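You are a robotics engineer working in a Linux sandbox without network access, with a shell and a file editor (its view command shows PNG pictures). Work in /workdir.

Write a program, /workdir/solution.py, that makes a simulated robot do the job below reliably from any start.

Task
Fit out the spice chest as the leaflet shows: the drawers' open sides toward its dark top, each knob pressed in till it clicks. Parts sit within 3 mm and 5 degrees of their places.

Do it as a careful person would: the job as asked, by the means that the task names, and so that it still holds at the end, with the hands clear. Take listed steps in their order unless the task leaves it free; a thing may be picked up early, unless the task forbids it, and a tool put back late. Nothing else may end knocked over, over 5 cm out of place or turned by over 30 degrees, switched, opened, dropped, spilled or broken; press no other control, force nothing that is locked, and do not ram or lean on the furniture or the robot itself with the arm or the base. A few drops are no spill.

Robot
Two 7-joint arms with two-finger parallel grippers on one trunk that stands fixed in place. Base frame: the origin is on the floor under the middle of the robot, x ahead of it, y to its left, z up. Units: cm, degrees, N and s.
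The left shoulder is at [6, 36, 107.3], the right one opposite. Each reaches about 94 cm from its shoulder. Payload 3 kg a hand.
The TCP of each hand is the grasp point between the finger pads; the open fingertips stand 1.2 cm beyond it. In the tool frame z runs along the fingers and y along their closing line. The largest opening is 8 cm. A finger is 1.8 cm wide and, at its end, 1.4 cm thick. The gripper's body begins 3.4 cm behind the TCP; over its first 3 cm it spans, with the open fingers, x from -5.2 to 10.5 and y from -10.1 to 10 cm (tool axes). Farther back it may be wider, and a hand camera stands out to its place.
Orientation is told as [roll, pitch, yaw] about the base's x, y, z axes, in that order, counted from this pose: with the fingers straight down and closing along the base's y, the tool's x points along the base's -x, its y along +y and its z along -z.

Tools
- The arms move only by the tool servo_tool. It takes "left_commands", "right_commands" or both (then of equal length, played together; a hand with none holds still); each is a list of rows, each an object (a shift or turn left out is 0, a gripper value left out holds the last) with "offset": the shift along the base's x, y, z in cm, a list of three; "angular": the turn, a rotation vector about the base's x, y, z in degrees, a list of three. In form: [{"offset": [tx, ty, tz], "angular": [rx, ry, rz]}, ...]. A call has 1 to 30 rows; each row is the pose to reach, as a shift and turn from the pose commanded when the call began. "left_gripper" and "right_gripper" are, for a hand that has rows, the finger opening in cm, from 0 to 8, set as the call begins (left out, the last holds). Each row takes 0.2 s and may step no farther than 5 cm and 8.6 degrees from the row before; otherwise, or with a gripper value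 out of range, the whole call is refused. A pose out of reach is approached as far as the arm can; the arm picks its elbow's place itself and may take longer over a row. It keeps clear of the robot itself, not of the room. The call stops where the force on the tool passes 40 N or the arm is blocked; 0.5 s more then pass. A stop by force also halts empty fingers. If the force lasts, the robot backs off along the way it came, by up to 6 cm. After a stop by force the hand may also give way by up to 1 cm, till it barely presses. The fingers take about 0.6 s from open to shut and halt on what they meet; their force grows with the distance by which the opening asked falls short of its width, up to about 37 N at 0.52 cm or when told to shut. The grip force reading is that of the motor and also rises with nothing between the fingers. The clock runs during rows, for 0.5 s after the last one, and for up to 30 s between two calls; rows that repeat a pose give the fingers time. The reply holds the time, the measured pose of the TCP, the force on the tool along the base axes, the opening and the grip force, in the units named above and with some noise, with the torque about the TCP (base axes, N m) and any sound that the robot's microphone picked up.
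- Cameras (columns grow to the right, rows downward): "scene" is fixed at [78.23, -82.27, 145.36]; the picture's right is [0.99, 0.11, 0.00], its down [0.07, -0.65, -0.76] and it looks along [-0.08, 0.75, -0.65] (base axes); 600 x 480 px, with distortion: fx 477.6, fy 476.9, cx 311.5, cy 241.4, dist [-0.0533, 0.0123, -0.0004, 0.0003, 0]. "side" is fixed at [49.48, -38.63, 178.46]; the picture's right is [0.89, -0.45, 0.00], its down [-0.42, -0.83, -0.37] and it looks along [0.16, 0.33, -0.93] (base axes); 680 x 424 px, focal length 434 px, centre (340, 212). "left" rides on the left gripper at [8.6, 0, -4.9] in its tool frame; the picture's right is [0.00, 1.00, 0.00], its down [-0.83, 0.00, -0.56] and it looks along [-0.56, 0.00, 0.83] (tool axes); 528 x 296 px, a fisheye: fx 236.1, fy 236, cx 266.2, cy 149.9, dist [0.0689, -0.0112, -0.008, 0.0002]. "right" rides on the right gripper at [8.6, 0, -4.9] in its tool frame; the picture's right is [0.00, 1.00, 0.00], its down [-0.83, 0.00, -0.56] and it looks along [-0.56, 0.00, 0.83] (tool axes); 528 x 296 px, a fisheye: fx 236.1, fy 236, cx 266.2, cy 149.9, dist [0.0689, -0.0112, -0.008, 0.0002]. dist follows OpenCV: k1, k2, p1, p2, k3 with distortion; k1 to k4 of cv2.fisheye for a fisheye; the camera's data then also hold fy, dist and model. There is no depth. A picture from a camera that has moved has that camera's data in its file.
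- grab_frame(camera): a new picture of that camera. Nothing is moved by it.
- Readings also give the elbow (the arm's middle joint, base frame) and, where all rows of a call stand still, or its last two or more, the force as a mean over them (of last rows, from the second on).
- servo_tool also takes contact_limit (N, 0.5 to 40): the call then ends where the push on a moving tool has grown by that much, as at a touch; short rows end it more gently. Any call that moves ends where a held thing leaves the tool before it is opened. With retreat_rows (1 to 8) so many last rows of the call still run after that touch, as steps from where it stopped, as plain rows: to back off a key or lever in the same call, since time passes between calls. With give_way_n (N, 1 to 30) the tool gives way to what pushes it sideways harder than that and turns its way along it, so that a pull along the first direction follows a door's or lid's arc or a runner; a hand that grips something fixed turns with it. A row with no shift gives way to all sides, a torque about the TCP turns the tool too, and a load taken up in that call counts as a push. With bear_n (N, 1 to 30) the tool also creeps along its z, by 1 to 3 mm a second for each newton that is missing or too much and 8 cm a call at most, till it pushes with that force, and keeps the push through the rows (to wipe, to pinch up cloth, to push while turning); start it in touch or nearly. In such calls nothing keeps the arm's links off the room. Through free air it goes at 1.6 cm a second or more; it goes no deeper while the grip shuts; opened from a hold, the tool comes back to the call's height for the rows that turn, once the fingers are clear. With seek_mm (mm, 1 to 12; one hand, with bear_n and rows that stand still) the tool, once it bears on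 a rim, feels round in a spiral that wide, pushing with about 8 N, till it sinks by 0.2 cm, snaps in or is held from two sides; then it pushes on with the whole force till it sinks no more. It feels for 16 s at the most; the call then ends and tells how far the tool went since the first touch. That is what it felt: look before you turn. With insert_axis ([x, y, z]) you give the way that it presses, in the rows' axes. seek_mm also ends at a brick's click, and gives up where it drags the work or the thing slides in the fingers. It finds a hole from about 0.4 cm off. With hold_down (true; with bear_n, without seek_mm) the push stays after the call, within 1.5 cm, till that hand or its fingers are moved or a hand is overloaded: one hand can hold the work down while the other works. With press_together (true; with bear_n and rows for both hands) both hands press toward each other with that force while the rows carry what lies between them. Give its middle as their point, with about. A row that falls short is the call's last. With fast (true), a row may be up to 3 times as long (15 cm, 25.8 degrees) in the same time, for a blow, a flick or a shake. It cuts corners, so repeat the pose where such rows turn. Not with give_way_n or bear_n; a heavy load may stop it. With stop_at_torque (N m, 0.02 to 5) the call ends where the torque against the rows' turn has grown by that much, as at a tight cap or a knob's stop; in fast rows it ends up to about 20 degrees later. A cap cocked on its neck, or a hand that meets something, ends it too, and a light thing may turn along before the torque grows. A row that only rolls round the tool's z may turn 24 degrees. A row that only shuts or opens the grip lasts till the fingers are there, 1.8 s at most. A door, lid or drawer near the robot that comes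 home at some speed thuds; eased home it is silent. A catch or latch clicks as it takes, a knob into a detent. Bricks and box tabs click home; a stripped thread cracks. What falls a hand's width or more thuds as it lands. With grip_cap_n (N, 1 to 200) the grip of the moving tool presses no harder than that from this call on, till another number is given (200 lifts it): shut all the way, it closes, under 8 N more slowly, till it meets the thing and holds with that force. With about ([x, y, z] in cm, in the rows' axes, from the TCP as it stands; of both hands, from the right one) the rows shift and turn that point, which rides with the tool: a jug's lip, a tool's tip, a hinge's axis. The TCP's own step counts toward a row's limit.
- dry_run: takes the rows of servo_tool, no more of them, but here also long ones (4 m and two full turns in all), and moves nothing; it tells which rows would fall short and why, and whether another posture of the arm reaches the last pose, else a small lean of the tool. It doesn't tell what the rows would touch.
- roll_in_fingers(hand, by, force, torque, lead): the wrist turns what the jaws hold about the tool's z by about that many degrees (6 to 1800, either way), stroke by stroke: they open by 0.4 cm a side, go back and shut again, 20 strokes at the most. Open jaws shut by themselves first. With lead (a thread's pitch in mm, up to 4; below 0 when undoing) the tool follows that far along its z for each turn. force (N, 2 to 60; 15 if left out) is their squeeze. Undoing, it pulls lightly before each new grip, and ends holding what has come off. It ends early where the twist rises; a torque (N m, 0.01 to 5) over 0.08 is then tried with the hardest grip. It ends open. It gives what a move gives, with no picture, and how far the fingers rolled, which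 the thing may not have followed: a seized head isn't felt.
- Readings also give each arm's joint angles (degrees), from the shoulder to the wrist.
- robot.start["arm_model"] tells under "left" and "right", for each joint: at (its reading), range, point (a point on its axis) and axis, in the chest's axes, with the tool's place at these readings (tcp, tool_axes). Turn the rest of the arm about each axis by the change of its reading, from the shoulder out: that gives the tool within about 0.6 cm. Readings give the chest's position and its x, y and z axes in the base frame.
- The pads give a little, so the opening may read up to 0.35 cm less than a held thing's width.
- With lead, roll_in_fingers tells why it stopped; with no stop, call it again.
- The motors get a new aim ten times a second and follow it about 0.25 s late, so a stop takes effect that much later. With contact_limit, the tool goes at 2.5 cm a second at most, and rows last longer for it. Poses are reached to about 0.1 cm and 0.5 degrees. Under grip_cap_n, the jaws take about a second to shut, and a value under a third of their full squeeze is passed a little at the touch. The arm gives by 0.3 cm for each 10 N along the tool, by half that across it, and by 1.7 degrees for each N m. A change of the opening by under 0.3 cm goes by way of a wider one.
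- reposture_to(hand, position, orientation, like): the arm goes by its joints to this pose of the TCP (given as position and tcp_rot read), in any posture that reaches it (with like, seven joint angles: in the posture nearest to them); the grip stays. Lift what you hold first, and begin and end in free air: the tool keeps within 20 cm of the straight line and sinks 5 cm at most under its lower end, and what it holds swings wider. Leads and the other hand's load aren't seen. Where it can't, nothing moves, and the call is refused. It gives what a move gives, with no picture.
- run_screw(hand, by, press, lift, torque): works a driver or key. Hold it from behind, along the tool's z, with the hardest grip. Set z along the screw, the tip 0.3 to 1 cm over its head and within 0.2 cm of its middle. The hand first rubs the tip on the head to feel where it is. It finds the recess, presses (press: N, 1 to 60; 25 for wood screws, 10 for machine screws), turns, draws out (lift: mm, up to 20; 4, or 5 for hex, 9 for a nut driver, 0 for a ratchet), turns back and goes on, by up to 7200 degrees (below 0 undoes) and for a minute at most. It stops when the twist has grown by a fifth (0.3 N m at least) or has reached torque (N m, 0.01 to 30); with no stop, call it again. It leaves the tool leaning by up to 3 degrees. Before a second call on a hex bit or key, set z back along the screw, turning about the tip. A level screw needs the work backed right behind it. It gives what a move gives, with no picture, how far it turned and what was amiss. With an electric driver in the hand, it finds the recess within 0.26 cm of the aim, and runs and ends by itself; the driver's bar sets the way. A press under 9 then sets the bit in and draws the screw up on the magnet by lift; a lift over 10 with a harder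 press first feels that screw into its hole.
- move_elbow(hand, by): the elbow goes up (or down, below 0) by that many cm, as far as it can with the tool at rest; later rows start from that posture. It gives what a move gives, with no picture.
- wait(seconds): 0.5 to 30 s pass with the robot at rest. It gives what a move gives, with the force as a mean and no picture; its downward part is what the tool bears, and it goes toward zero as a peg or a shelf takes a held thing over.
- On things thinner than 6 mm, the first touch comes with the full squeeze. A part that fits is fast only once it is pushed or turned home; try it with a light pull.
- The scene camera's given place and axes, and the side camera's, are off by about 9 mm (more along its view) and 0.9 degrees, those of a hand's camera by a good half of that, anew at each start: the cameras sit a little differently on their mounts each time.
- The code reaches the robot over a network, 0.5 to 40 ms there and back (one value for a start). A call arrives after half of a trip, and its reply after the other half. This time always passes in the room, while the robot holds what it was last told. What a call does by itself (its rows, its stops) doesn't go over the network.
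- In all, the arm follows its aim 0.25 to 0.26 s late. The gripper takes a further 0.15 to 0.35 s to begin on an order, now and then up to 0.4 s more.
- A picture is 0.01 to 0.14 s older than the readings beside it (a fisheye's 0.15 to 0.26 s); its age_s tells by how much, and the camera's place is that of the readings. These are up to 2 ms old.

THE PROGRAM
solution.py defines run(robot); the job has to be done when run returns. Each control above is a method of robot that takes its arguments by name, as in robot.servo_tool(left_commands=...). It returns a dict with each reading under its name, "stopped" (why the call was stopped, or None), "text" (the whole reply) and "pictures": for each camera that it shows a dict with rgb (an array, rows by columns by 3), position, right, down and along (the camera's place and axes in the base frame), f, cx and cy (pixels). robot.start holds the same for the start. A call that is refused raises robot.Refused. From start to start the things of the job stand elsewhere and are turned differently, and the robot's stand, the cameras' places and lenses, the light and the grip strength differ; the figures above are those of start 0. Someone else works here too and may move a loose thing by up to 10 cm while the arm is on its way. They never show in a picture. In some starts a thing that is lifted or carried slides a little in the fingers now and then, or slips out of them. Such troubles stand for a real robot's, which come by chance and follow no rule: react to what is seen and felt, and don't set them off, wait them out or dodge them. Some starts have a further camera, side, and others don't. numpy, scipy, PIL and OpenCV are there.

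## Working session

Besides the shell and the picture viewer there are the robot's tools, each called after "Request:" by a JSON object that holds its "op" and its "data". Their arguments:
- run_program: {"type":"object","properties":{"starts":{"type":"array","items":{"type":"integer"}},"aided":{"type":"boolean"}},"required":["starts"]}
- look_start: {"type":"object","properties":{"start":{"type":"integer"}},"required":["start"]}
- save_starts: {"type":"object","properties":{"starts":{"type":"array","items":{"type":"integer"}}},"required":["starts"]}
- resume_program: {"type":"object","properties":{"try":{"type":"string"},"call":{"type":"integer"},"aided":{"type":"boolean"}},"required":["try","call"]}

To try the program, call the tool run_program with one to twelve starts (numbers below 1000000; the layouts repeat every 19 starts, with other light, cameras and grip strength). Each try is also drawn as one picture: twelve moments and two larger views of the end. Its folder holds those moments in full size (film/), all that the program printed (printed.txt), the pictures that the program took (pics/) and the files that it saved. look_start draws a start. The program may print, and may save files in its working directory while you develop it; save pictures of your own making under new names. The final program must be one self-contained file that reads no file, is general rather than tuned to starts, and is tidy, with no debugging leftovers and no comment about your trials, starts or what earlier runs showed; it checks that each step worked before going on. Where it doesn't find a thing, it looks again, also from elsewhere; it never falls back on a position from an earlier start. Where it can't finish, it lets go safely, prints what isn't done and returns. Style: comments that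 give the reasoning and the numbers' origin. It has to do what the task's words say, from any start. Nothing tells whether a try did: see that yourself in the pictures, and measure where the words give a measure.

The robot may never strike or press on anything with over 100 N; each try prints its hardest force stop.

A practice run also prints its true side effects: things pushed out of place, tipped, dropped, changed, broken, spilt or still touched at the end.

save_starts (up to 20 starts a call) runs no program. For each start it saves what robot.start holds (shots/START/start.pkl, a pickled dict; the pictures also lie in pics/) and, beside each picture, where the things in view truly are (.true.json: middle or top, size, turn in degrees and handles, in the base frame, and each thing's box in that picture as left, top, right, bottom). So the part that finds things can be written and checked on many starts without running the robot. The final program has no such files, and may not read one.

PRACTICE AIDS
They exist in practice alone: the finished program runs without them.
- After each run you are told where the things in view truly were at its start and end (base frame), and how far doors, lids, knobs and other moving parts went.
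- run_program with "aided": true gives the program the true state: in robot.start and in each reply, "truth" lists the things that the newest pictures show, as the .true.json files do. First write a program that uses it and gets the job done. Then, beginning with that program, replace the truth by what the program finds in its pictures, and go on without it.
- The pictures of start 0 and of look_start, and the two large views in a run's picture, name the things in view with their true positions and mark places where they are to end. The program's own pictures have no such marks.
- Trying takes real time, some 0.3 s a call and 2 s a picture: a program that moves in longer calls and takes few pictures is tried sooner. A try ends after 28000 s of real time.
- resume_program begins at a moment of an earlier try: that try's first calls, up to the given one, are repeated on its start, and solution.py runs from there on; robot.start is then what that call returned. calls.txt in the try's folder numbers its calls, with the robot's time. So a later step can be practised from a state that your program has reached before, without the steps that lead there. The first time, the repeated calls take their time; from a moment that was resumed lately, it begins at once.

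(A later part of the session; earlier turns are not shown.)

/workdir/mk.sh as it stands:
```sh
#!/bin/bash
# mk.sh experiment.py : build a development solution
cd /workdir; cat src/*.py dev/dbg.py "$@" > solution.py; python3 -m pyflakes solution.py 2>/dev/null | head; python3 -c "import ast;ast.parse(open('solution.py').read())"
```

```bash
cd /workdir && sed -n 298,376p src/80_job.py; cat src/70_station.py
```

```text
    def staging(self, holds, ranks, reserved):
        """A plan that leaves a part on a free spot, as near to upright as one grip gets it, and so that
        the next grip can get it nearer still."""
        holds = [hold for hold in holds if len(hold.grips)]
        for rank in range(ranks if holds else 0):
            part, obstacles = holds[0].thing, holds[0].obstacles
            for goals, costs in self.stands(holds, rank, reserved):
                while plan := cheapest(hold.best(goals, costs, spare=0.2) for hold in holds):
                    there = Thing(part.kind, plan.goal)
                    if not plan.hand.reluctance(plan.goal @ plan.grip) and (rank in (0, 3) or self.staging(
                            [Holds(hand, there, obstacles, there.better_stances()) for hand in self.hands], rank, reserved)):
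                        return plan
                    alike = (goals[:, None, :3, :3] * (plan.goal @ part.symmetries())[:, :3, :3]).sum(axis=(2, 3)).max(axis=1) > 2.9
                    costs = np.where(alike, np.inf, costs)
        return None

    def set_aside(self, part, reserved=NOTHING, ranks=4):
        """Put a part on a free spot from which it can be fitted.  Tells whether there was a way to."""
        plan = self.staging(self.holds([part]), ranks, reserved)
        if plan:
            self.take(plan)
            self.put_down(plan.hand, plan.goal)
        return bool(plan)

    def hand_over(self, part):
        """Turn a board or drawer by passing it to the other hand.  Tells whether there was a way to."""
        place = np.array([self.front + 9, 0, TABLE + 12])
        options = [passing(holds, self.seats(part), place) for holds in self.holds([part]) if part.kind != 'knob']
        give, take = min(filter(None, options), key=lambda plans: plans[0].cost, default=(None, None))
        if give:
            self.take(give)
            part.place, meet = None, give.goal @ inverse(give.hand.hold)
            self.clear_for(give.hand, [meet])
            self.travel(give.hand, meet)
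            take.hand.failures.append(give.goal @ take.pick)  # until it has worked
            self.travel(take.hand, drawn_back(part.pose @ take.pick, 8), opening_for(take.width), False)
            self.gauge(give.hand, True)
            self.pinch(take, self.reach(take, drawn_back), drawn_back)
            self.release(give.hand, drawn_back, 8)
        return bool(give)

    def make_way(self, base, needs, reserved=NOTHING):
        """Slide the case or the rest, so that upright fingers reach the points in `needs` (for each
        side) and it is clear of `reserved`; or first move a part that is in its way.  Tells whether
        anything was done."""
        shifts = np.array([[x, y, 0] for x in np.arange(-16, 9.0) for y in np.arange(-16, 17.0)])
        length = np.linalg.norm(shifts, axis=1)
        limit = np.where(length > 0, STRETCH - 1.0, STRETCH - 0.4)  # once it is slid, leave room for error
        costs = 0.06 * length + 0.3 * (length > 0) + 9 * (base.corners[:, 0].min() + shifts[:, 0] < self.front + 2) * (shifts[:, 0] < 0)
        for side, points in needs.items():
            costs += 2 * np.maximum(0, upright_stretch(side, np.array(points)[:, None] + shifts).max(axis=0) - limit)
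        if base is self.rest:  # it is no part of the chest, so it has to end within 5 cm of where it stood
            astray = np.linalg.norm(self.drawn + shifts, axis=1)
            costs += (astray > 4.3) * (0.5 + 0.1 * astray)
        ends = solids(base.bounds, shifted(np.tile(base.pose, (len(shifts), 1, 1)), shifts))
        costs += 9 * (gaps(ends, reserved) < 0.5)
        order = np.flatnonzero(costs <= costs[length == 0])
        sweeps = np.repeat(ends[order], 9, axis=1)
        sweeps[:, :, 3] -= np.linspace(0, 1, 9)[:, None] * shifts[order, None]
        riders = [thing for thing in self.standing if base is self.rest and self.rests(thing)]
        blocking = {}
        for thing in self.standing:
            if thing is not base and thing not in riders and not thing.lost:
                shape, now = solids_of([thing]), gaps(ends[length == 0], solids_of([thing]))[0]
                # Beside the case there must also be room for the hand that is to take it.
                room = {'knob': 4.2, 'small drawer': 2.6, 'wide drawer': 2.6}.get(thing.kind, 1) if base is self.case else 0.5
                blocking[thing] = (gaps(sweeps, shape) < min(0.7, now - 0.05)) | (gaps(ends[order], shape, 5.0) < min(room, now - 0.05))
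                costs[order] += blocking[thing] * (1.0 if thing.kind in STEPS and thing.kind not in BOARDS else 99)
        for k in np.argsort(costs[order])[:40]:
            if length[order[k]] == 0:
                break
            blockers = [thing for thing in blocking if blocking[thing][k]]
            if any(self.set_aside(thing, sweeps[k]) for thing in blockers):
                return True
            if not blockers and self.slide(base, riders, shifts[order[k]]):
                return True
        return False

    def rests(self, thing):
# ---------------------------------------------------------------------------------------------
# Getting about, and keeping track of the things on the bench
# ---------------------------------------------------------------------------------------------
# In the order in which they are looked for: what is found earlier explains edges for the later.
KIT = {'case': 1, 'wide drawer': 1, 'small drawer': 4, 'rack': 1, 'lower shelf': 1, 'upper shelf': 1, 'rest': 1,
       'divider': 2, 'knob': 5}
# The left hand's tour, which the right one mirrors: x, y, z, yaw, lean about x and y.  Together the
# pictures show all of the bench within reach from several sides.
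TOUR = ((58, 33, 101, 0, 0, 0), (66, 36, 100, 85, 0, 0), (75, 26, 101, 0, 0, 15), (70, 36, 100, -95, 0, 0),
        (80, 30, 101, -180, 0, -18), (80, 6, 102, -200, -8, -22), (70, 10, 99, -110, 0, 0), (62, 4, 98, -20, 0, 8))
QUARTERS = [np.array([x, y]) for x in (66, 84) for y in (-32, 0, 32)]  # middles of the bench's parts
CLEARANCE = 1.5  # on the way; the arm cuts corners by up to 1 cm
SAG = 1.2  # more for a hand that carries something, which may slide down in the fingers
SURE = 4.0  # log odds; more than any one picture can give


def toward(direction, distance=24):
    """Merits for viewpoint(): best is to look from this direction and distance."""
    return 3 * (unit(EYES) @ unit(np.asarray(direction, float)) - 1) - 0.01 * np.abs(np.linalg.norm(EYES, axis=1) - distance)


class Station:
    """Both arms and all things of the job."""

    def __init__(self, robot):
        self.hands = [Hand(robot, 'left'), Hand(robot, 'right')]
        self.hands[0].other, self.hands[1].other = self.hands[::-1]
        self.things = [Thing(kind, np.eye(4)) for kind, number in KIT.items() for _ in range(number)]
        for thing in self.things:
            thing.lost = True
        self.case, self.rest = self.all('case')[0], self.all('rest')[0]
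        # The bench's front edge, and the walls: until they are seen, as near as a parked hand allows.
        self.front, self.walls = None, walls_at(50)
        self.tours = self.reviews = 0  # each new one looks from other places than the last

    def all(self, *kinds):
        return [thing for thing in self.things if thing.kind in kinds]

    @property
    def scene(self):
        return [thing for thing in self.things if not thing.lost]

    @property
    def standing(self):
        """What is neither in a hand nor fitted into the case."""
        return [thing for thing in self.things if not thing.host and all(hand.held is not thing for hand in self.hands)]

    def obstacles(self, *but, fitted=True):
        things = [thing for thing in self.standing if thing not in but] + [thing for thing in self.things if thing.host and fitted]
        return np.concatenate([solids_of(things), self.walls])

    def carry_along(self):
        """Keep the fitted parts with the case."""
        for thing in self.things:
            if thing.host:
                thing.pose = thing.host.pose @ thing.place

    def way(self, hand, target, opening):
        """Stops on a free way to the target: straight, or up, across and down, as low as may be."""
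        fixed, arm = np.concatenate([self.obstacles()[:-len(self.walls)], BENCH_TOP]), hand.other.solids()[0]

        def clear(start, end, least):
            body = hand.solids([start] + hand.route([end], 0.4, start), opening)
            apart = np.minimum(gaps(body, arm) - 1.8, gaps(body, self.walls) + 0.3)
            return gaps(body, fixed).min() >= least - 0.1 and apart.min() >= min(0, apart[0] - 0.1)

        at_start, at_end = np.minimum(CLEARANCE, gaps(hand.solids([hand.aim, target], opening), fixed))
        for sag, height in itertools.product((SAG, 0) if hand.held else (0,), (0, 82, 85, 88, 90, 92, 94, 97, 100, 104, 110)):
            first, last = raised(hand.side, hand.aim, height), raised(hand.side, target, height)
            if clear(first, last, CLEARANCE + sag) and clear(hand.aim, first, at_start) and clear(last, target, at_end):
                return [stop for stop, end in ((first, hand.aim), (last, target)) if height > end[2, 3]] + [target]
        return None

    def travel(self, hand, target, opening=None, ask=True):
        """Go by a free way.  With `ask`, the other hand gives way if it has to."""
        if hand.cramped and ask:
            self.tries(self.park, hand.other, False)
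            self.tries(hand.uncramp)
        stops = self.way(hand, target, opening)
        if not stops and ask and not hand.other.held:
            if not self.tries(self.park, hand.other, False):
                self.park(hand, False)
                self.park(hand.other, False)
            stops = self.way(hand, target, opening)
        stopped = hand.roam(stops, opening, self.walls[1:]) if stops else 'no way is free'
        if stopped or np.linalg.norm(hand.tool[:3, 3] - target[:3, 3]) > 1 or np.linalg.norm(turn_between(hand.tool, target)) > 3:
            hand.failures.append(target)
            raise Mishap(f'the {hand.side} hand did not arrive: {stopped or "out of reach"}')

    @staticmethod
    def tries(move, *arguments):
        """Make a move that the job can do without.  Tells whether it worked."""
        try:
            move(*arguments)
        except Mishap:
            return False
        return True

    def park(self, hand, ask=True):
        if np.linalg.norm(hand.tool[:3, 3] - PARKED[hand.side][:3, 3]) > 1:
            self.travel(hand, PARKED[hand.side], ask=ask)

    def clear_for(self, hand, tools):
        """Send the other hand away if it would be close to this one at these poses."""
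        if gaps(hand.solids(tools), hand.other.solids()[0]).min() < 2.5:
            self.park(hand.other, not hand.held)

    def look_at(self, target, merits):
        """A picture by whichever free hand gets the better view; as a list, empty if neither can."""
        options = [(*viewpoint(hand, target, merits, self.obstacles()), hand) for hand in self.hands if not hand.held]
        _, tool, hand = min(options, key=lambda option: option[0])
        if tool is None:
            return []
        if np.linalg.norm(hand.other.tool[:2, 3] - target[:2]) < 22:
            self.park(hand.other)
        return [hand.look()] if self.tries(self.travel, hand, tool, 8.0) else []

    def look_round(self, place, azimuths):
        target = np.r_[place[:2], TABLE + 4]
        return [view for azimuth in np.radians(azimuths)
                for view in self.look_at(target, toward([np.cos(azimuth), np.sin(azimuth), 1.6], 30))]

    def tour(self):
        views, offset = [], level_pose(0, 0, 0, 140 * self.tours)[:3, 0] * 2.5 * (self.tours > 0)
        self.tours += 1
        self.park(self.hands[1])
        for hand, sign in zip(self.hands, (1, -1)):
            for x, y, z, yaw, about_x, about_y in TOUR:
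                tool = tool_pose(offset + (x, sign * y, z), sign * yaw, (sign * about_x, about_y))
                if not hand.held and self.tries(self.travel, hand, tool, 8.0):
                    views.append(hand.look())
            self.park(hand)
        return views

    def survey(self):
        """Find everything, and correct the cameras' mounts on it."""
        views = self.tour()
        learn_bench(views)
        front, left = bench_edges(views)
        self.walls = walls_at(left - 0.5)
        frame = calibrate_on_case(views)
        if frame is None:
            raise Mishap('the case is not to be seen')
        self.front, self.case.pose, self.case.lost = front, frame, False
        for _ in range(2):  # the more is found, the better the mounts are known, and the more is found
            fit([sliding(thing) for thing in self.scene], views, self.scene, (3, 2, 1.2), True)
            self.take_stock(views, BENCH)
        fit([sliding(thing) for thing in self.scene], views, self.scene, (1.5, 1), True)
        self.tell_faces(views)
        for thing in self.things:
            if thing.lost:
                raise Mishap(f'the {thing.kind} is not to be seen', self.case.middle)

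    def vacant(self, kind):
        fitted = [thing.middle for thing in self.all(kind) if thing.host]
        return [place for place in STEPS[kind]
                if all(np.linalg.norm(Thing(kind, self.case.pose @ place).middle - middle) > 1 for middle in fitted)]

    def take_stock(self, views, region, places=()):
        """Look for all that is lost: as it was laid out in the region, and fallen round the places."""
        if self.case.lost:
            self.find_case(views, region)
        for kind in KIT:
            # The shelves differ only by one groove, which tell_faces() reads.
            lost = [thing for thing in self.all(*(BOARDS[:2] if 'shelf' in kind else [kind])) if thing.lost]
            if not lost or kind in ('case', 'lower shelf'):
                continue
            known, area = self.scene, region
            shelves = [thing for thing in known if 'shelf' in thing.kind and thing in self.standing]
            if kind in ('rest', 'divider') and shelves and region is BENCH:
                area = around(shelves[0].middle, 18)
            guesses = (knob_guesses(views, area, known, len(lost), False) if kind == 'knob'
                       else upright_guesses(kind, views, area, known, len(lost)))
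            options = rated(kind, guesses, views, known, sliding)
            # An empty slot has a drawer's outline too, so any good sighting elsewhere comes before it.
            seats = [[self.case.pose @ thing.place] for thing in lost if thing.place is not None]
            options += [(min(merit, BELIEVED[kind] + 0.1) if 'drawer' in kind else merit, thing)
                        for merit, thing in rated(kind, seats, views, known, sliding)]
            for place in places if kind not in ('rest', 'rack') else ():
                if sum(merit > CERTAIN and not overlaps(thing, known) for merit, thing in options) < len(lost):
                    guesses = (knob_guesses(views, around(place, 24), known, len(lost), True) if kind == 'knob'
                               else fallen_guesses(kind, views, place, self.front, known, 6 + 4 * len(lost)))
                    # With twice the freedom a fit always gains a little.
                    options += [(merit - 0.05, thing) for merit, thing in rated(kind, guesses, views, known, tumbling)]
            for merit, found in sorted(options, key=lambda option: -option[0]):
                if lost and merit > BELIEVED[kind] - 0.08 * bool(places) and not overlaps(found, self.scene):
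                    thing = min(lost, key=lambda thing: np.linalg.norm(thing.middle - found.middle))
                    thing.pose, thing.lost, thing.signs = found.pose, False, np.zeros(2)
                    lost.remove(thing)
                    thing.bed_down()
                    self.note_if_in(thing)

    def note_if_in(self, part):
        """A part that has slipped over its opening may well have dropped into it."""
        if part.place is not None:
            seated = Thing(part.kind, self.case.pose @ part.place)
            offset, lined_up = part.middle - seated.middle, np.abs(part.pose[:3, :3].T @ seated.pose[:3, :3]).diagonal()
            if (np.linalg.norm(offset[:2]) < 0.6 and offset[2] < entry_of(part.kind) - 0.3
                    and (part.pose[2, 2] > 0.95 if part.kind == 'knob' else lined_up.min() > 0.99)):
                part.host, part.pose = self.case, seated.pose

    def find_case(self, views, region):
        trials, before = [], self.case.pose
        for frame in itertools.chain(*case_guesses(views, region)):
            self.case.pose = frame
            trials.append((self.confirm(self.case, views_of(frame[:3, 3], views)), self.case.pose))
        merit, frame = max(trials, key=lambda trial: trial[0], default=(0, None))
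        self.case.lost = merit < BELIEVED['case']
        self.case.pose = before if self.case.lost else frame
        self.carry_along()

    def tell_faces(self, views):
        """Settle which side of each drawer is open, and which face of which shelf has no groove."""
        things = [thing for thing in self.standing if not thing.lost and ('drawer' in thing.kind or 'shelf' in thing.kind)]
        for thing in things:
            read_faces(thing, views, self.scene)
        lower, upper = self.all(*BOARDS[:2])
        for thing in things:
            for side, slant in ((-1, 0), (1, 0), (-1, 0.7), (1, 0.7), (-1, -0.7), (1, -0.7), (None, 0)):
                if thing is lower and upper in things and upper.signs.min() < lower.signs.min():
                    lower.pose, upper.pose, lower.signs, upper.signs = upper.pose, lower.pose, upper.signs, lower.signs
                if thing.signs[0] > thing.signs[1]:
                    thing.turn_round()
                plain = thing is not lower or upper not in things or lower.signs[0] < min(0, upper.signs.min()) - SURE
                if thing is upper or side is None or plain and thing.signs[1] - thing.signs[0] > SURE:
                    break
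                for view in self.look_at(thing.middle, toward(thing.pose[:3, :3] @ [slant, side, 0] + 0.8 * UP)):
                    for seen in things:
                        read_faces(seen, [view], self.scene)

    def confirm(self, thing, views, span=1.2):
        """Correct a thing's place from close views, and tell how well they then bear it out."""
        start, trials = thing.pose, []
        for search in (False, True):
            thing.pose = start
            if search:
                align(sliding(thing), views, self.scene, (span, span, 0, 0, 0, 6 * (thing.kind != 'knob')))
            self.carry_along()
            fit([sliding(thing, 0.5, 4)], views, self.scene, (2, 1.2, 1.0))
            self.carry_along()
            trials.append((rating(thing, views, self.scene) - 0.02 * search, thing.pose))
        merit, frame = max(trials, key=lambda trial: trial[0])
        thing.pose = frame if merit > 0.8 * DOUBTED[thing.kind] else start
        self.carry_along()
        return merit

    def expect(self, thing, views):
        """As confirm(), for a thing that has to be there before the hand may go on."""
        if self.confirm(thing, views) < DOUBTED[thing.kind]:
            thing.lost = True
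            raise Mishap(f'the {thing.kind} is not where it was', thing.middle)

    def check_round(self, place, views):
        """Correct the things round a place, and note those that the views do not bear out."""
        for thing in self.standing:
            if not thing.lost and np.linalg.norm(thing.middle[:2] - place[:2]) < 24:
                merit = self.confirm(thing, views)
                thing.lost = merit < DOUBTED[thing.kind] and support(thing, views, self.scene)[1] > 30

    def review(self, place):
        """Look at a place again and correct what is known there.  While a thing is missing, look from
        more sides, and at last over the whole bench."""
        azimuths = np.array([120, 240, 180, 50, 310]) + 12 * (self.reviews % 3 - 1)
        self.reviews += 1
        views = self.look_round(place, azimuths[:2])
        self.check_round(place, views)
        if any(thing.lost for thing in self.things):
            views += self.look_round(place, azimuths[2:])
            self.check_round(place, views)
            self.take_stock(views, around(place, 24), [place])
        if any(thing.lost for thing in self.things):
            views += self.tour()
            self.take_stock(views, BENCH, QUARTERS)
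        self.tell_faces(views)
```

```bash
cd /workdir && ./mk.sh && ls runs/027_start109/film; grep -v -E "servo_tool$|wait$|grab_frame$|move_elbow$" runs/027_start109/calls.txt | head; cat runs/027_start109/printed.txt | head -20; ls runs/027_start109/pics/*.png | wc -l; cat runs/027_start109/pics/048_left.json
```

```text
00_0s.png
01_35s.png
02_84s.png
03_166s.png
04_232s.png
05_358s.png
06_493s.png
07_779s.png
08_913s.png
09_1071s.png
10_1322s.png
11_1535s.png
Trouble: the knob does not go in.
Trouble: no grip gets the knob to its place.
Trouble: no grip gets the knob to its place.
Trouble: no grip gets the knob to its place.
Trouble: no grip gets the knob to its place.
Trouble: no grip gets the knob to its place.
Trouble: no grip gets the knob to its place.
Trouble: no grip gets the knob to its place.
Trouble: no grip gets the knob to its place.
Not fitted: knob.
151
{"position": [72.93, 18.15, 103.93], "right": [0.9401, -0.341, 0.0036], "down": [-0.2846, -0.7787, 0.559], "along": [-0.1879, -0.5265, -0.8292], "f": 236.1, "cx": 266.2, "cy": 149.9, "fy": 236.0, "dist": [0.0689, -0.0112, -0.008, 0.0002], "model": "fisheye", "age_s": 0.232}
```

Request:
{"op": "run_program", "data": {"starts": [109,113]}}

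```text
start 109: the program ran to its end; ended at 1012 s after 663 calls; force stops 6, the hardest at 50 N; side effects: none; picture: runs/028_start109/film.png
truly, at the start (base frame, cm): spice chest case middle [69.3, -3.1, 78.1], turned 88.0 degrees; one-groove shelf middle [87.4, 25.7, 78.2], turned -86.0 degrees; two-groove shelf middle [81.5, 25.3, 78.2], turned -86.0 degrees; divider middle [75.3, 28.2, 78.2], turned -86.0 degrees; divider middle [75.7, 21.6, 78.2], turned -86.0 degrees; wide drawer middle [70.7, -20.4, 77.5], turned 164.0 degrees; small drawer middle [67.4, -30.5, 77.5], turned 73.0 degrees; small drawer middle [86.1, -7.7, 77.5], turned -21.0 degrees; small drawer middle [77.2, -41.5, 77.5], turned 66.0 degrees; small drawer middle [95.8, -29.6, 77.5], turned 115.0 degrees; drawer knob middle [76.4, 43.4, 75.5], turned -154.0 degrees; drawer knob middle [61.1, 9.9, 75.5], turned -80.0 degrees; drawer knob middle [56.1, 17.2, 75.5], turned 102.0 degrees; drawer knob middle [74.0, 15.2, 75.5], turned 32.0 degrees; drawer knob middle [83.3, 38.9, 75.5], turned 22.0 degrees; knob rack middle [63.0, 25.5, 74.9], turned -90.0 degrees
truly, at the end (base frame, cm): spice chest case middle [67.5, 1.5, 78.1], turned 86.0 degrees; one-groove shelf middle [70.2, 1.2, 78.1], turned 86.0 degrees; two-groove shelf middle [64.8, 1.6, 78.1], turned -94.0 degrees; divider middle [67.5, 1.4, 78.1], turned -4.0 degrees; divider middle [62.1, 1.8, 78.1], turned 176.0 degrees; wide drawer middle [72.9, 1.1, 78.1], turned 86.0 degrees; small drawer middle [67.8, 5.3, 78.1], turned 86.0 degrees; small drawer middle [68.9, 43.8, 77.5], turned -124.0 degrees; small drawer middle [67.3, -2.5, 78.1], turned 86.0 degrees; small drawer middle [61.9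, -2.2, 78.1], turned 86.0 degrees; drawer knob middle [67.3, -2.5, 82.2], turned 129.0 degrees; drawer knob middle [61.0, 13.6, 75.5], turned 84.0 degrees; drawer knob middle [72.9, 1.1, 82.2], turned 35.0 degrees; drawer knob middle [61.9, -2.2, 82.2], turned -34.0 degrees; drawer knob middle [68.9, 43.8, 81.6], turned 93.0 degrees; knob rack middle [63.0, 25.5, 74.9], turned -90.0 degrees
Trouble: the fingers did not get the wide drawer.
Trouble: the knob does not go in.
Trouble: the left hand did not arrive: stopped in row 1 (left hand): the force on the tool passed its limit at 40 N (the readings are from after the stop); the commanded pose is now the measured one.
Trouble: the left hand did not arrive: stopped in row 2 (left hand): the force on the tool passed its limit at 40 N (the readings are from after the stop); the commanded pose is now the measured one.
Trouble: the left hand did not arrive: stopped in row 2 (left hand): the force on the tool passed its limit at 50 N (the readings are from after the stop); the commanded pose is now the measured one.
Trouble: the left hand did not arrive: stopped in row 4 (left hand): the force on the tool passed its limit at 40 N (the readings are from after the stop); the commanded pose is now the measured one.
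Trouble: the left hand did not arrive: no way is free.
Trouble: the left hand did not arrive: no way is free.
Trouble: the left hand did not arrive: stopped in row 2 (left hand): the force on the tool passed its limit at 42 N (the readings are from after the stop); the commanded pose is now the measured one.
Not fitted: knob, knob.

start 113: the program ran to its end; ended at 1137 s after 764 calls; force stops 0; side effects: none; picture: runs/028_start113/film.png
truly, at the start (base frame, cm): spice chest case middle [79.0, 10.3, 78.1], turned -119.0 degrees; one-groove shelf middle [84.5, 38.1, 78.2], turned -92.0 degrees; two-groove shelf middle [78.5, 38.3, 78.2], turned -92.0 degrees; divider middle [72.6, 41.8, 78.2], turned -92.0 degrees; divider middle [72.4, 35.2, 78.2], turned -92.0 degrees; wide drawer middle [59.6, 15.5, 77.5], turned -98.0 degrees; small drawer middle [73.2, -26.2, 77.5], turned -75.0 degrees; small drawer middle [86.3, -24.6, 77.5], turned -71.0 degrees; small drawer middle [84.3, -9.0, 77.5], turned -16.0 degrees; small drawer middle [67.0, -7.6, 77.5], turned 176.0 degrees; drawer knob middle [67.9, 26.9, 75.5], turned -85.0 degrees; drawer knob middle [90.8, 30.1, 75.5], turned 171.0 degrees; drawer knob middle [57.1, 30.7, 75.5], turned 138.0 degrees; drawer knob middle [55.7, 34.6, 75.5], turned 175.0 degrees; drawer knob middle [56.5, 46.0, 75.5], turned 35.0 degrees; knob rack middle [63.0, 35.5, 74.9], turned -90.0 degrees
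truly, at the end (base frame, cm): spice chest case middle [70.7, -0.9, 78.1], turned -118.0 degrees; one-groove shelf middle [68.4, 0.4, 78.1], turned -118.0 degrees; two-groove shelf middle [73.1, -2.2, 78.1], turned -118.0 degrees; divider middle [75.4, -3.5, 78.1], turned -28.0 degrees; divider middle [70.7, -0.8, 78.1], turned -28.0 degrees; wide drawer middle [66.0, 1.6, 78.1], turned -118.0 degrees; small drawer middle [72.6, 2.6, 78.1], turned -118.0 degrees; small drawer middle [77.4, 0.1, 78.1], turned -118.0 degrees; small drawer middle [73.6, -6.9, 78.1], turned -118.0 degrees; small drawer middle [68.8, -4.4, 78.1], turned -118.0 degrees; drawer knob middle [66.0, 1.6, 82.2], turned 162.0 degrees; drawer knob middle [77.4, 0.1, 82.2], turned 65.0 degrees; drawer knob middle [73.6, -6.9, 82.2], turned -129.0 degrees; drawer knob middle [68.8, -4.4, 82.2], turned 102.0 degrees; drawer knob middle [72.6, 2.6, 82.2], turned 104.0 degrees; knob rack middle [63.0, 35.5, 74.9], turned -90.0 degrees
Trouble: the small drawer slipped out of the fingers.
Trouble: the fingers did not get the case.
Trouble: the divider slipped out of the fingers.
The chest is fitted out.
```

```bash
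cd /workdir && grep -E "^>>|MISHAP|^<< (press|enter|lower)|STOCK" runs/028_start109/log.txt | sed 's/  */ /g; s/\[ /[/g; s/ \]/]/g' | cut -c1-260
```

```text
STOCK c(69.3,-3.0,88) wd(70.7,-20.3,164)[-2. 6.] sd(95.8,-29.6,115)[0. 9.] sd(67.4,-30.4,74)[-3. 5.] sd(86.1,-7.7,-21)[-6. 4.] sd(77.1,-41.4,66)[0. 8.] r(63.0,25.6,90) ls(87.5,25.7,-87)[-8. 0.] us(81.5,25.4,93)[0. 6.] r(81.5,25.4,93) d(75.7,21.7,94) d(75.3,28.
>> advance lower shelf
>> slide rest@[81.5 25.4 75.3] [-3. 0. 0.]
>> grasp left upper shelf@[81.5 25.4 78.2] cost 0.0 w 0.8 at [81.48 25.36 81.1] [0. -0. -87.]
>> review [78.48 25.39 75.25]
STOCK c(69.3,-3.0,88) wd(70.7,-20.3,164)[-2. 6.] sd(95.8,-29.6,115)[0. 9.] sd(67.4,-30.4,74)[-3. 5.] sd(86.1,-7.7,-21)[-6. 5.] sd(77.1,-41.4,66)[0. 8.] r(63.0,25.6,90) ls(84.6,25.6,-86)[-10. 0.] us(78.5,25.3,94)[0. 9.] r(78.5,25.2,94) d(72.8,21.6,94) d(72.4,28
>> advance lower shelf
>> grasp left lower shelf@[84.6 25.6 78.2] cost 1.3 w 0.8 at [84.6 25.55 81.1] [-7. -0. 94.]
>> insert left [-0. -2.7 0.58]
<< enter left 7.00 0 = True 
<< lower left True = True 
<< press left lower shelf@[72.1 -3.2 78.1] = 
>> advance upper shelf
>> grasp left upper shelf@[78.5 25.3 78.2] cost 0.0 w 0.8 at [78.48 25.28 81.1] [0. -0. -86.]
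>> insert left [0. 2.7 0.58]
<< enter left 7.00 0 = True 
<< lower left True = True 
<< press left upper shelf@[66.7 -2.9 78.1] = 
>> advance divider
>> grasp left divider@[72.4 28.1 78.2] cost 0.0 w 0.6 at [72.37 28.13 81.1] [-0. -0. -87.]
>> insert left [-0. 0. 0.58]
<< enter left 7.00 0 = True 
<< lower left True = True 
<< press left divider@[69.4 -2.9 78.1] = 
>> advance divider
>> grasp left divider@[72.8 21.6 78.2] cost 0.0 w 0.6 at [72.79 21.59 81.1] [0. -0. -86.]
>> insert left [-0. 5.4 0.58]
<< enter left 7.00 0 = True 
<< lower left True = True 
<< press left divider@[63.9 -2.9 78.1] = 
>> advance small drawer
>> grasp right small drawer@[77.1 -41.4 77.6] cost 0.2 w 4.5 at [77.15 -41.38 80.4] [0. 0. 66.]
>> insert right [-3.95 0. 0.58]
<< enter right 7.00 0 = True 
<< lower right True = True 
<< press right small drawer@[69.2 -7.1 78.2] = 
>> advance small drawer
>> grasp right small drawer@[67.4 -30.4 77.6] cost 0.2 w 4.5 at [67.45 -30.4 80.4] [-0. -0. 74.]
>> insert right [3.95 0. 0.58]
<< enter right 7.00 0 = True 
<< lower right True = True 
<< press right small drawer@[69.5 0.6 78.2] = 
>> advance small drawer
>> grasp right small drawer@[86.1 -7.7 77.6] cost 4.0 w 4.5 at [84.41 -7.02 81.2] [-5. -14. -21.]
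>> insert right [3.95 5.4 0.58]
<< enter right 7.00 0 = True 
<< lower right True = True 
<< press right small drawer@[64.1 1.1 78.2] = 
>> advance small drawer
>> grasp right small drawer@[95.8 -29.6 77.6] cost 8.5 w 7.1 at [93.56 -30.62 80.1] [13. -27. 25.]
>> insert right [-3.95 5.4 0.58]
<< enter right 7.00 0 = True 
<< lower right True = True 
<< press right small drawer@[63.8 -6.7 78.2] = 
>> advance wide drawer
>> grasp right wide drawer@[70.7 -20.3 77.6] cost 0.2 w 4.5 at [70.68 -20.31 80.4] [-0. 0. 164.]
!! MISHAP grasp the fingers did not get the wide drawer [70.66 -20.33 77.6]
>> review [70.66 -20.33 77.6]
STOCK c(69.3,-3.0,87) wd(69.3,-29.9,160)[-5. 0.] r(63.0,25.6,90) r(78.5,25.2,94) k(76.4,43.4,13) k(61.0,9.9,-15) k(56.1,17.2,2) k(83.3,39.0,10) k(74.0,15.2,3)
>> advance wide drawer
>> grasp right wide drawer@[69.3 -29.9 77.6] cost 0.2 w 4.5 at [69.35 -29.94 80.4] [0. -0. 160.]
>> insert right [-0. -5.4 0.58]
<< enter right 7.00 0 = True 
<< lower right True = True 
<< press right wide drawer@[74.7 -3.4 78.2] = 
>> advance knob
>> grasp right knob@[56.1 17.2 75.5] cost 0.4 w 1.8 at [56.13 17.2 76.75] [-0. 0. 62.]
>> insert right [0. -5.4 6.68]
<< enter right 0.90 0 = True 
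<< lower right True = True 
<< press right knob@[74.8 -3.3 82.2] = 
>> advance knob
>> grasp left knob@[76.4 43.4 75.5] cost 0.4 w 1.8 at [76.43 43.39 76.75] [0. 0. -107.]
>> insert left [-3.95 0. 6.68]
<< enter left 0.90 0 = True 
<< lower left True = True 
<< press left knob@[69.2 -7. 82.2] = 
>> advance knob
>> grasp left knob@[74. 15.2 75.5] cost 0.4 w 1.8 at [74. 15.19 76.75] [0. 0. -87.]
>> insert left [-3.95 5.4 6.68]
<< enter left 0.90 0 = True 
<< lower left True = True 
<< press left knob@[63.8 -6.9 82.2] = 
>> advance knob
>> grasp left knob@[83.3 39. 75.5] cost 0.4 w 1.8 at [83.33 38.97 76.75] [0. -0. -110.]
>> insert left [3.95 5.4 6.68]
<< enter left 0.90 0 = False 
<< enter left 0.90 1 = False 
<< enter left 0.90 2 = False 
<< enter left 0.90 3 = False 
!! MISHAP insert the knob does not go in [68.25 -3.72 78.08]
>> review [68.25 -3.72 78.08]
STOCK c(67.5,1.5,86) r(63.0,25.6,90) r(78.5,25.2,94) k(61.1,13.6,178,t179)
>> advance knob
>> put_down left [60. 44. 74.]
!! MISHAP put_down the left hand did not arrive: stopped in row 1 (left hand): the force on the tool passed its limit at 40 N (the readings are from after the stop); the commanded pose is now the measured one None
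>> advance knob
>> put_down left [60. 44. 74.]
!! MISHAP put_down the left hand did not arrive: stopped in row 2 (left hand): the force on the tool passed its limit at 40 N (the readings are from after the stop); the commanded pose is now the measured one None
>> advance knob
>> hand_over knob@[60.6 44. 81.7]
>> put_down left [60. 44. 74.]
!! MISHAP put_down the left hand did not arrive: stopped in row 2 (left hand): the force on the tool passed its limit at 50 N (the readings are from after the stop); the commanded pose is now the measured one None
>> advance knob
>> hand_over knob@[60.6 44.3 81.7]
>> put_down left [64. 48. 74.]
!! MISHAP put_down the left hand did not arrive: stopped in row 4 (left hand): the force on the tool passed its limit at 40 N (the readings are from after the stop); the commanded pose is now the measured one None
>> advance knob
>> hand_over knob@[64.3 47.9 81.7]
>> put_down left [68. 44. 74.]
!! MISHAP put_down the left hand did not arrive: no way is free None
>> advance knob
>> hand_over knob@[64.3 47.9 81.7]
>> put_down left [68. 44. 74.]
!! MISHAP put_down the left hand did not arrive: no way is free None
>> advance knob
>> hand_over knob@[64.3 47.9 81.7]
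>> put_down left [68. 44. 74.]
!! MISHAP put_down the left hand did not arrive: stopped in row 2 (left hand): the force on the tool passed its limit at 42 N (the readings are from after the stop); the commanded pose is now the measured one None
>> put_down left [68. 44. 74.]
!! MISHAP put_down the left hand did not arrive: stopped in row 4 (left hand): the force on the tool passed its limit at 40 N (the readings are from after the stop); the commanded pose is now the measured one None
```

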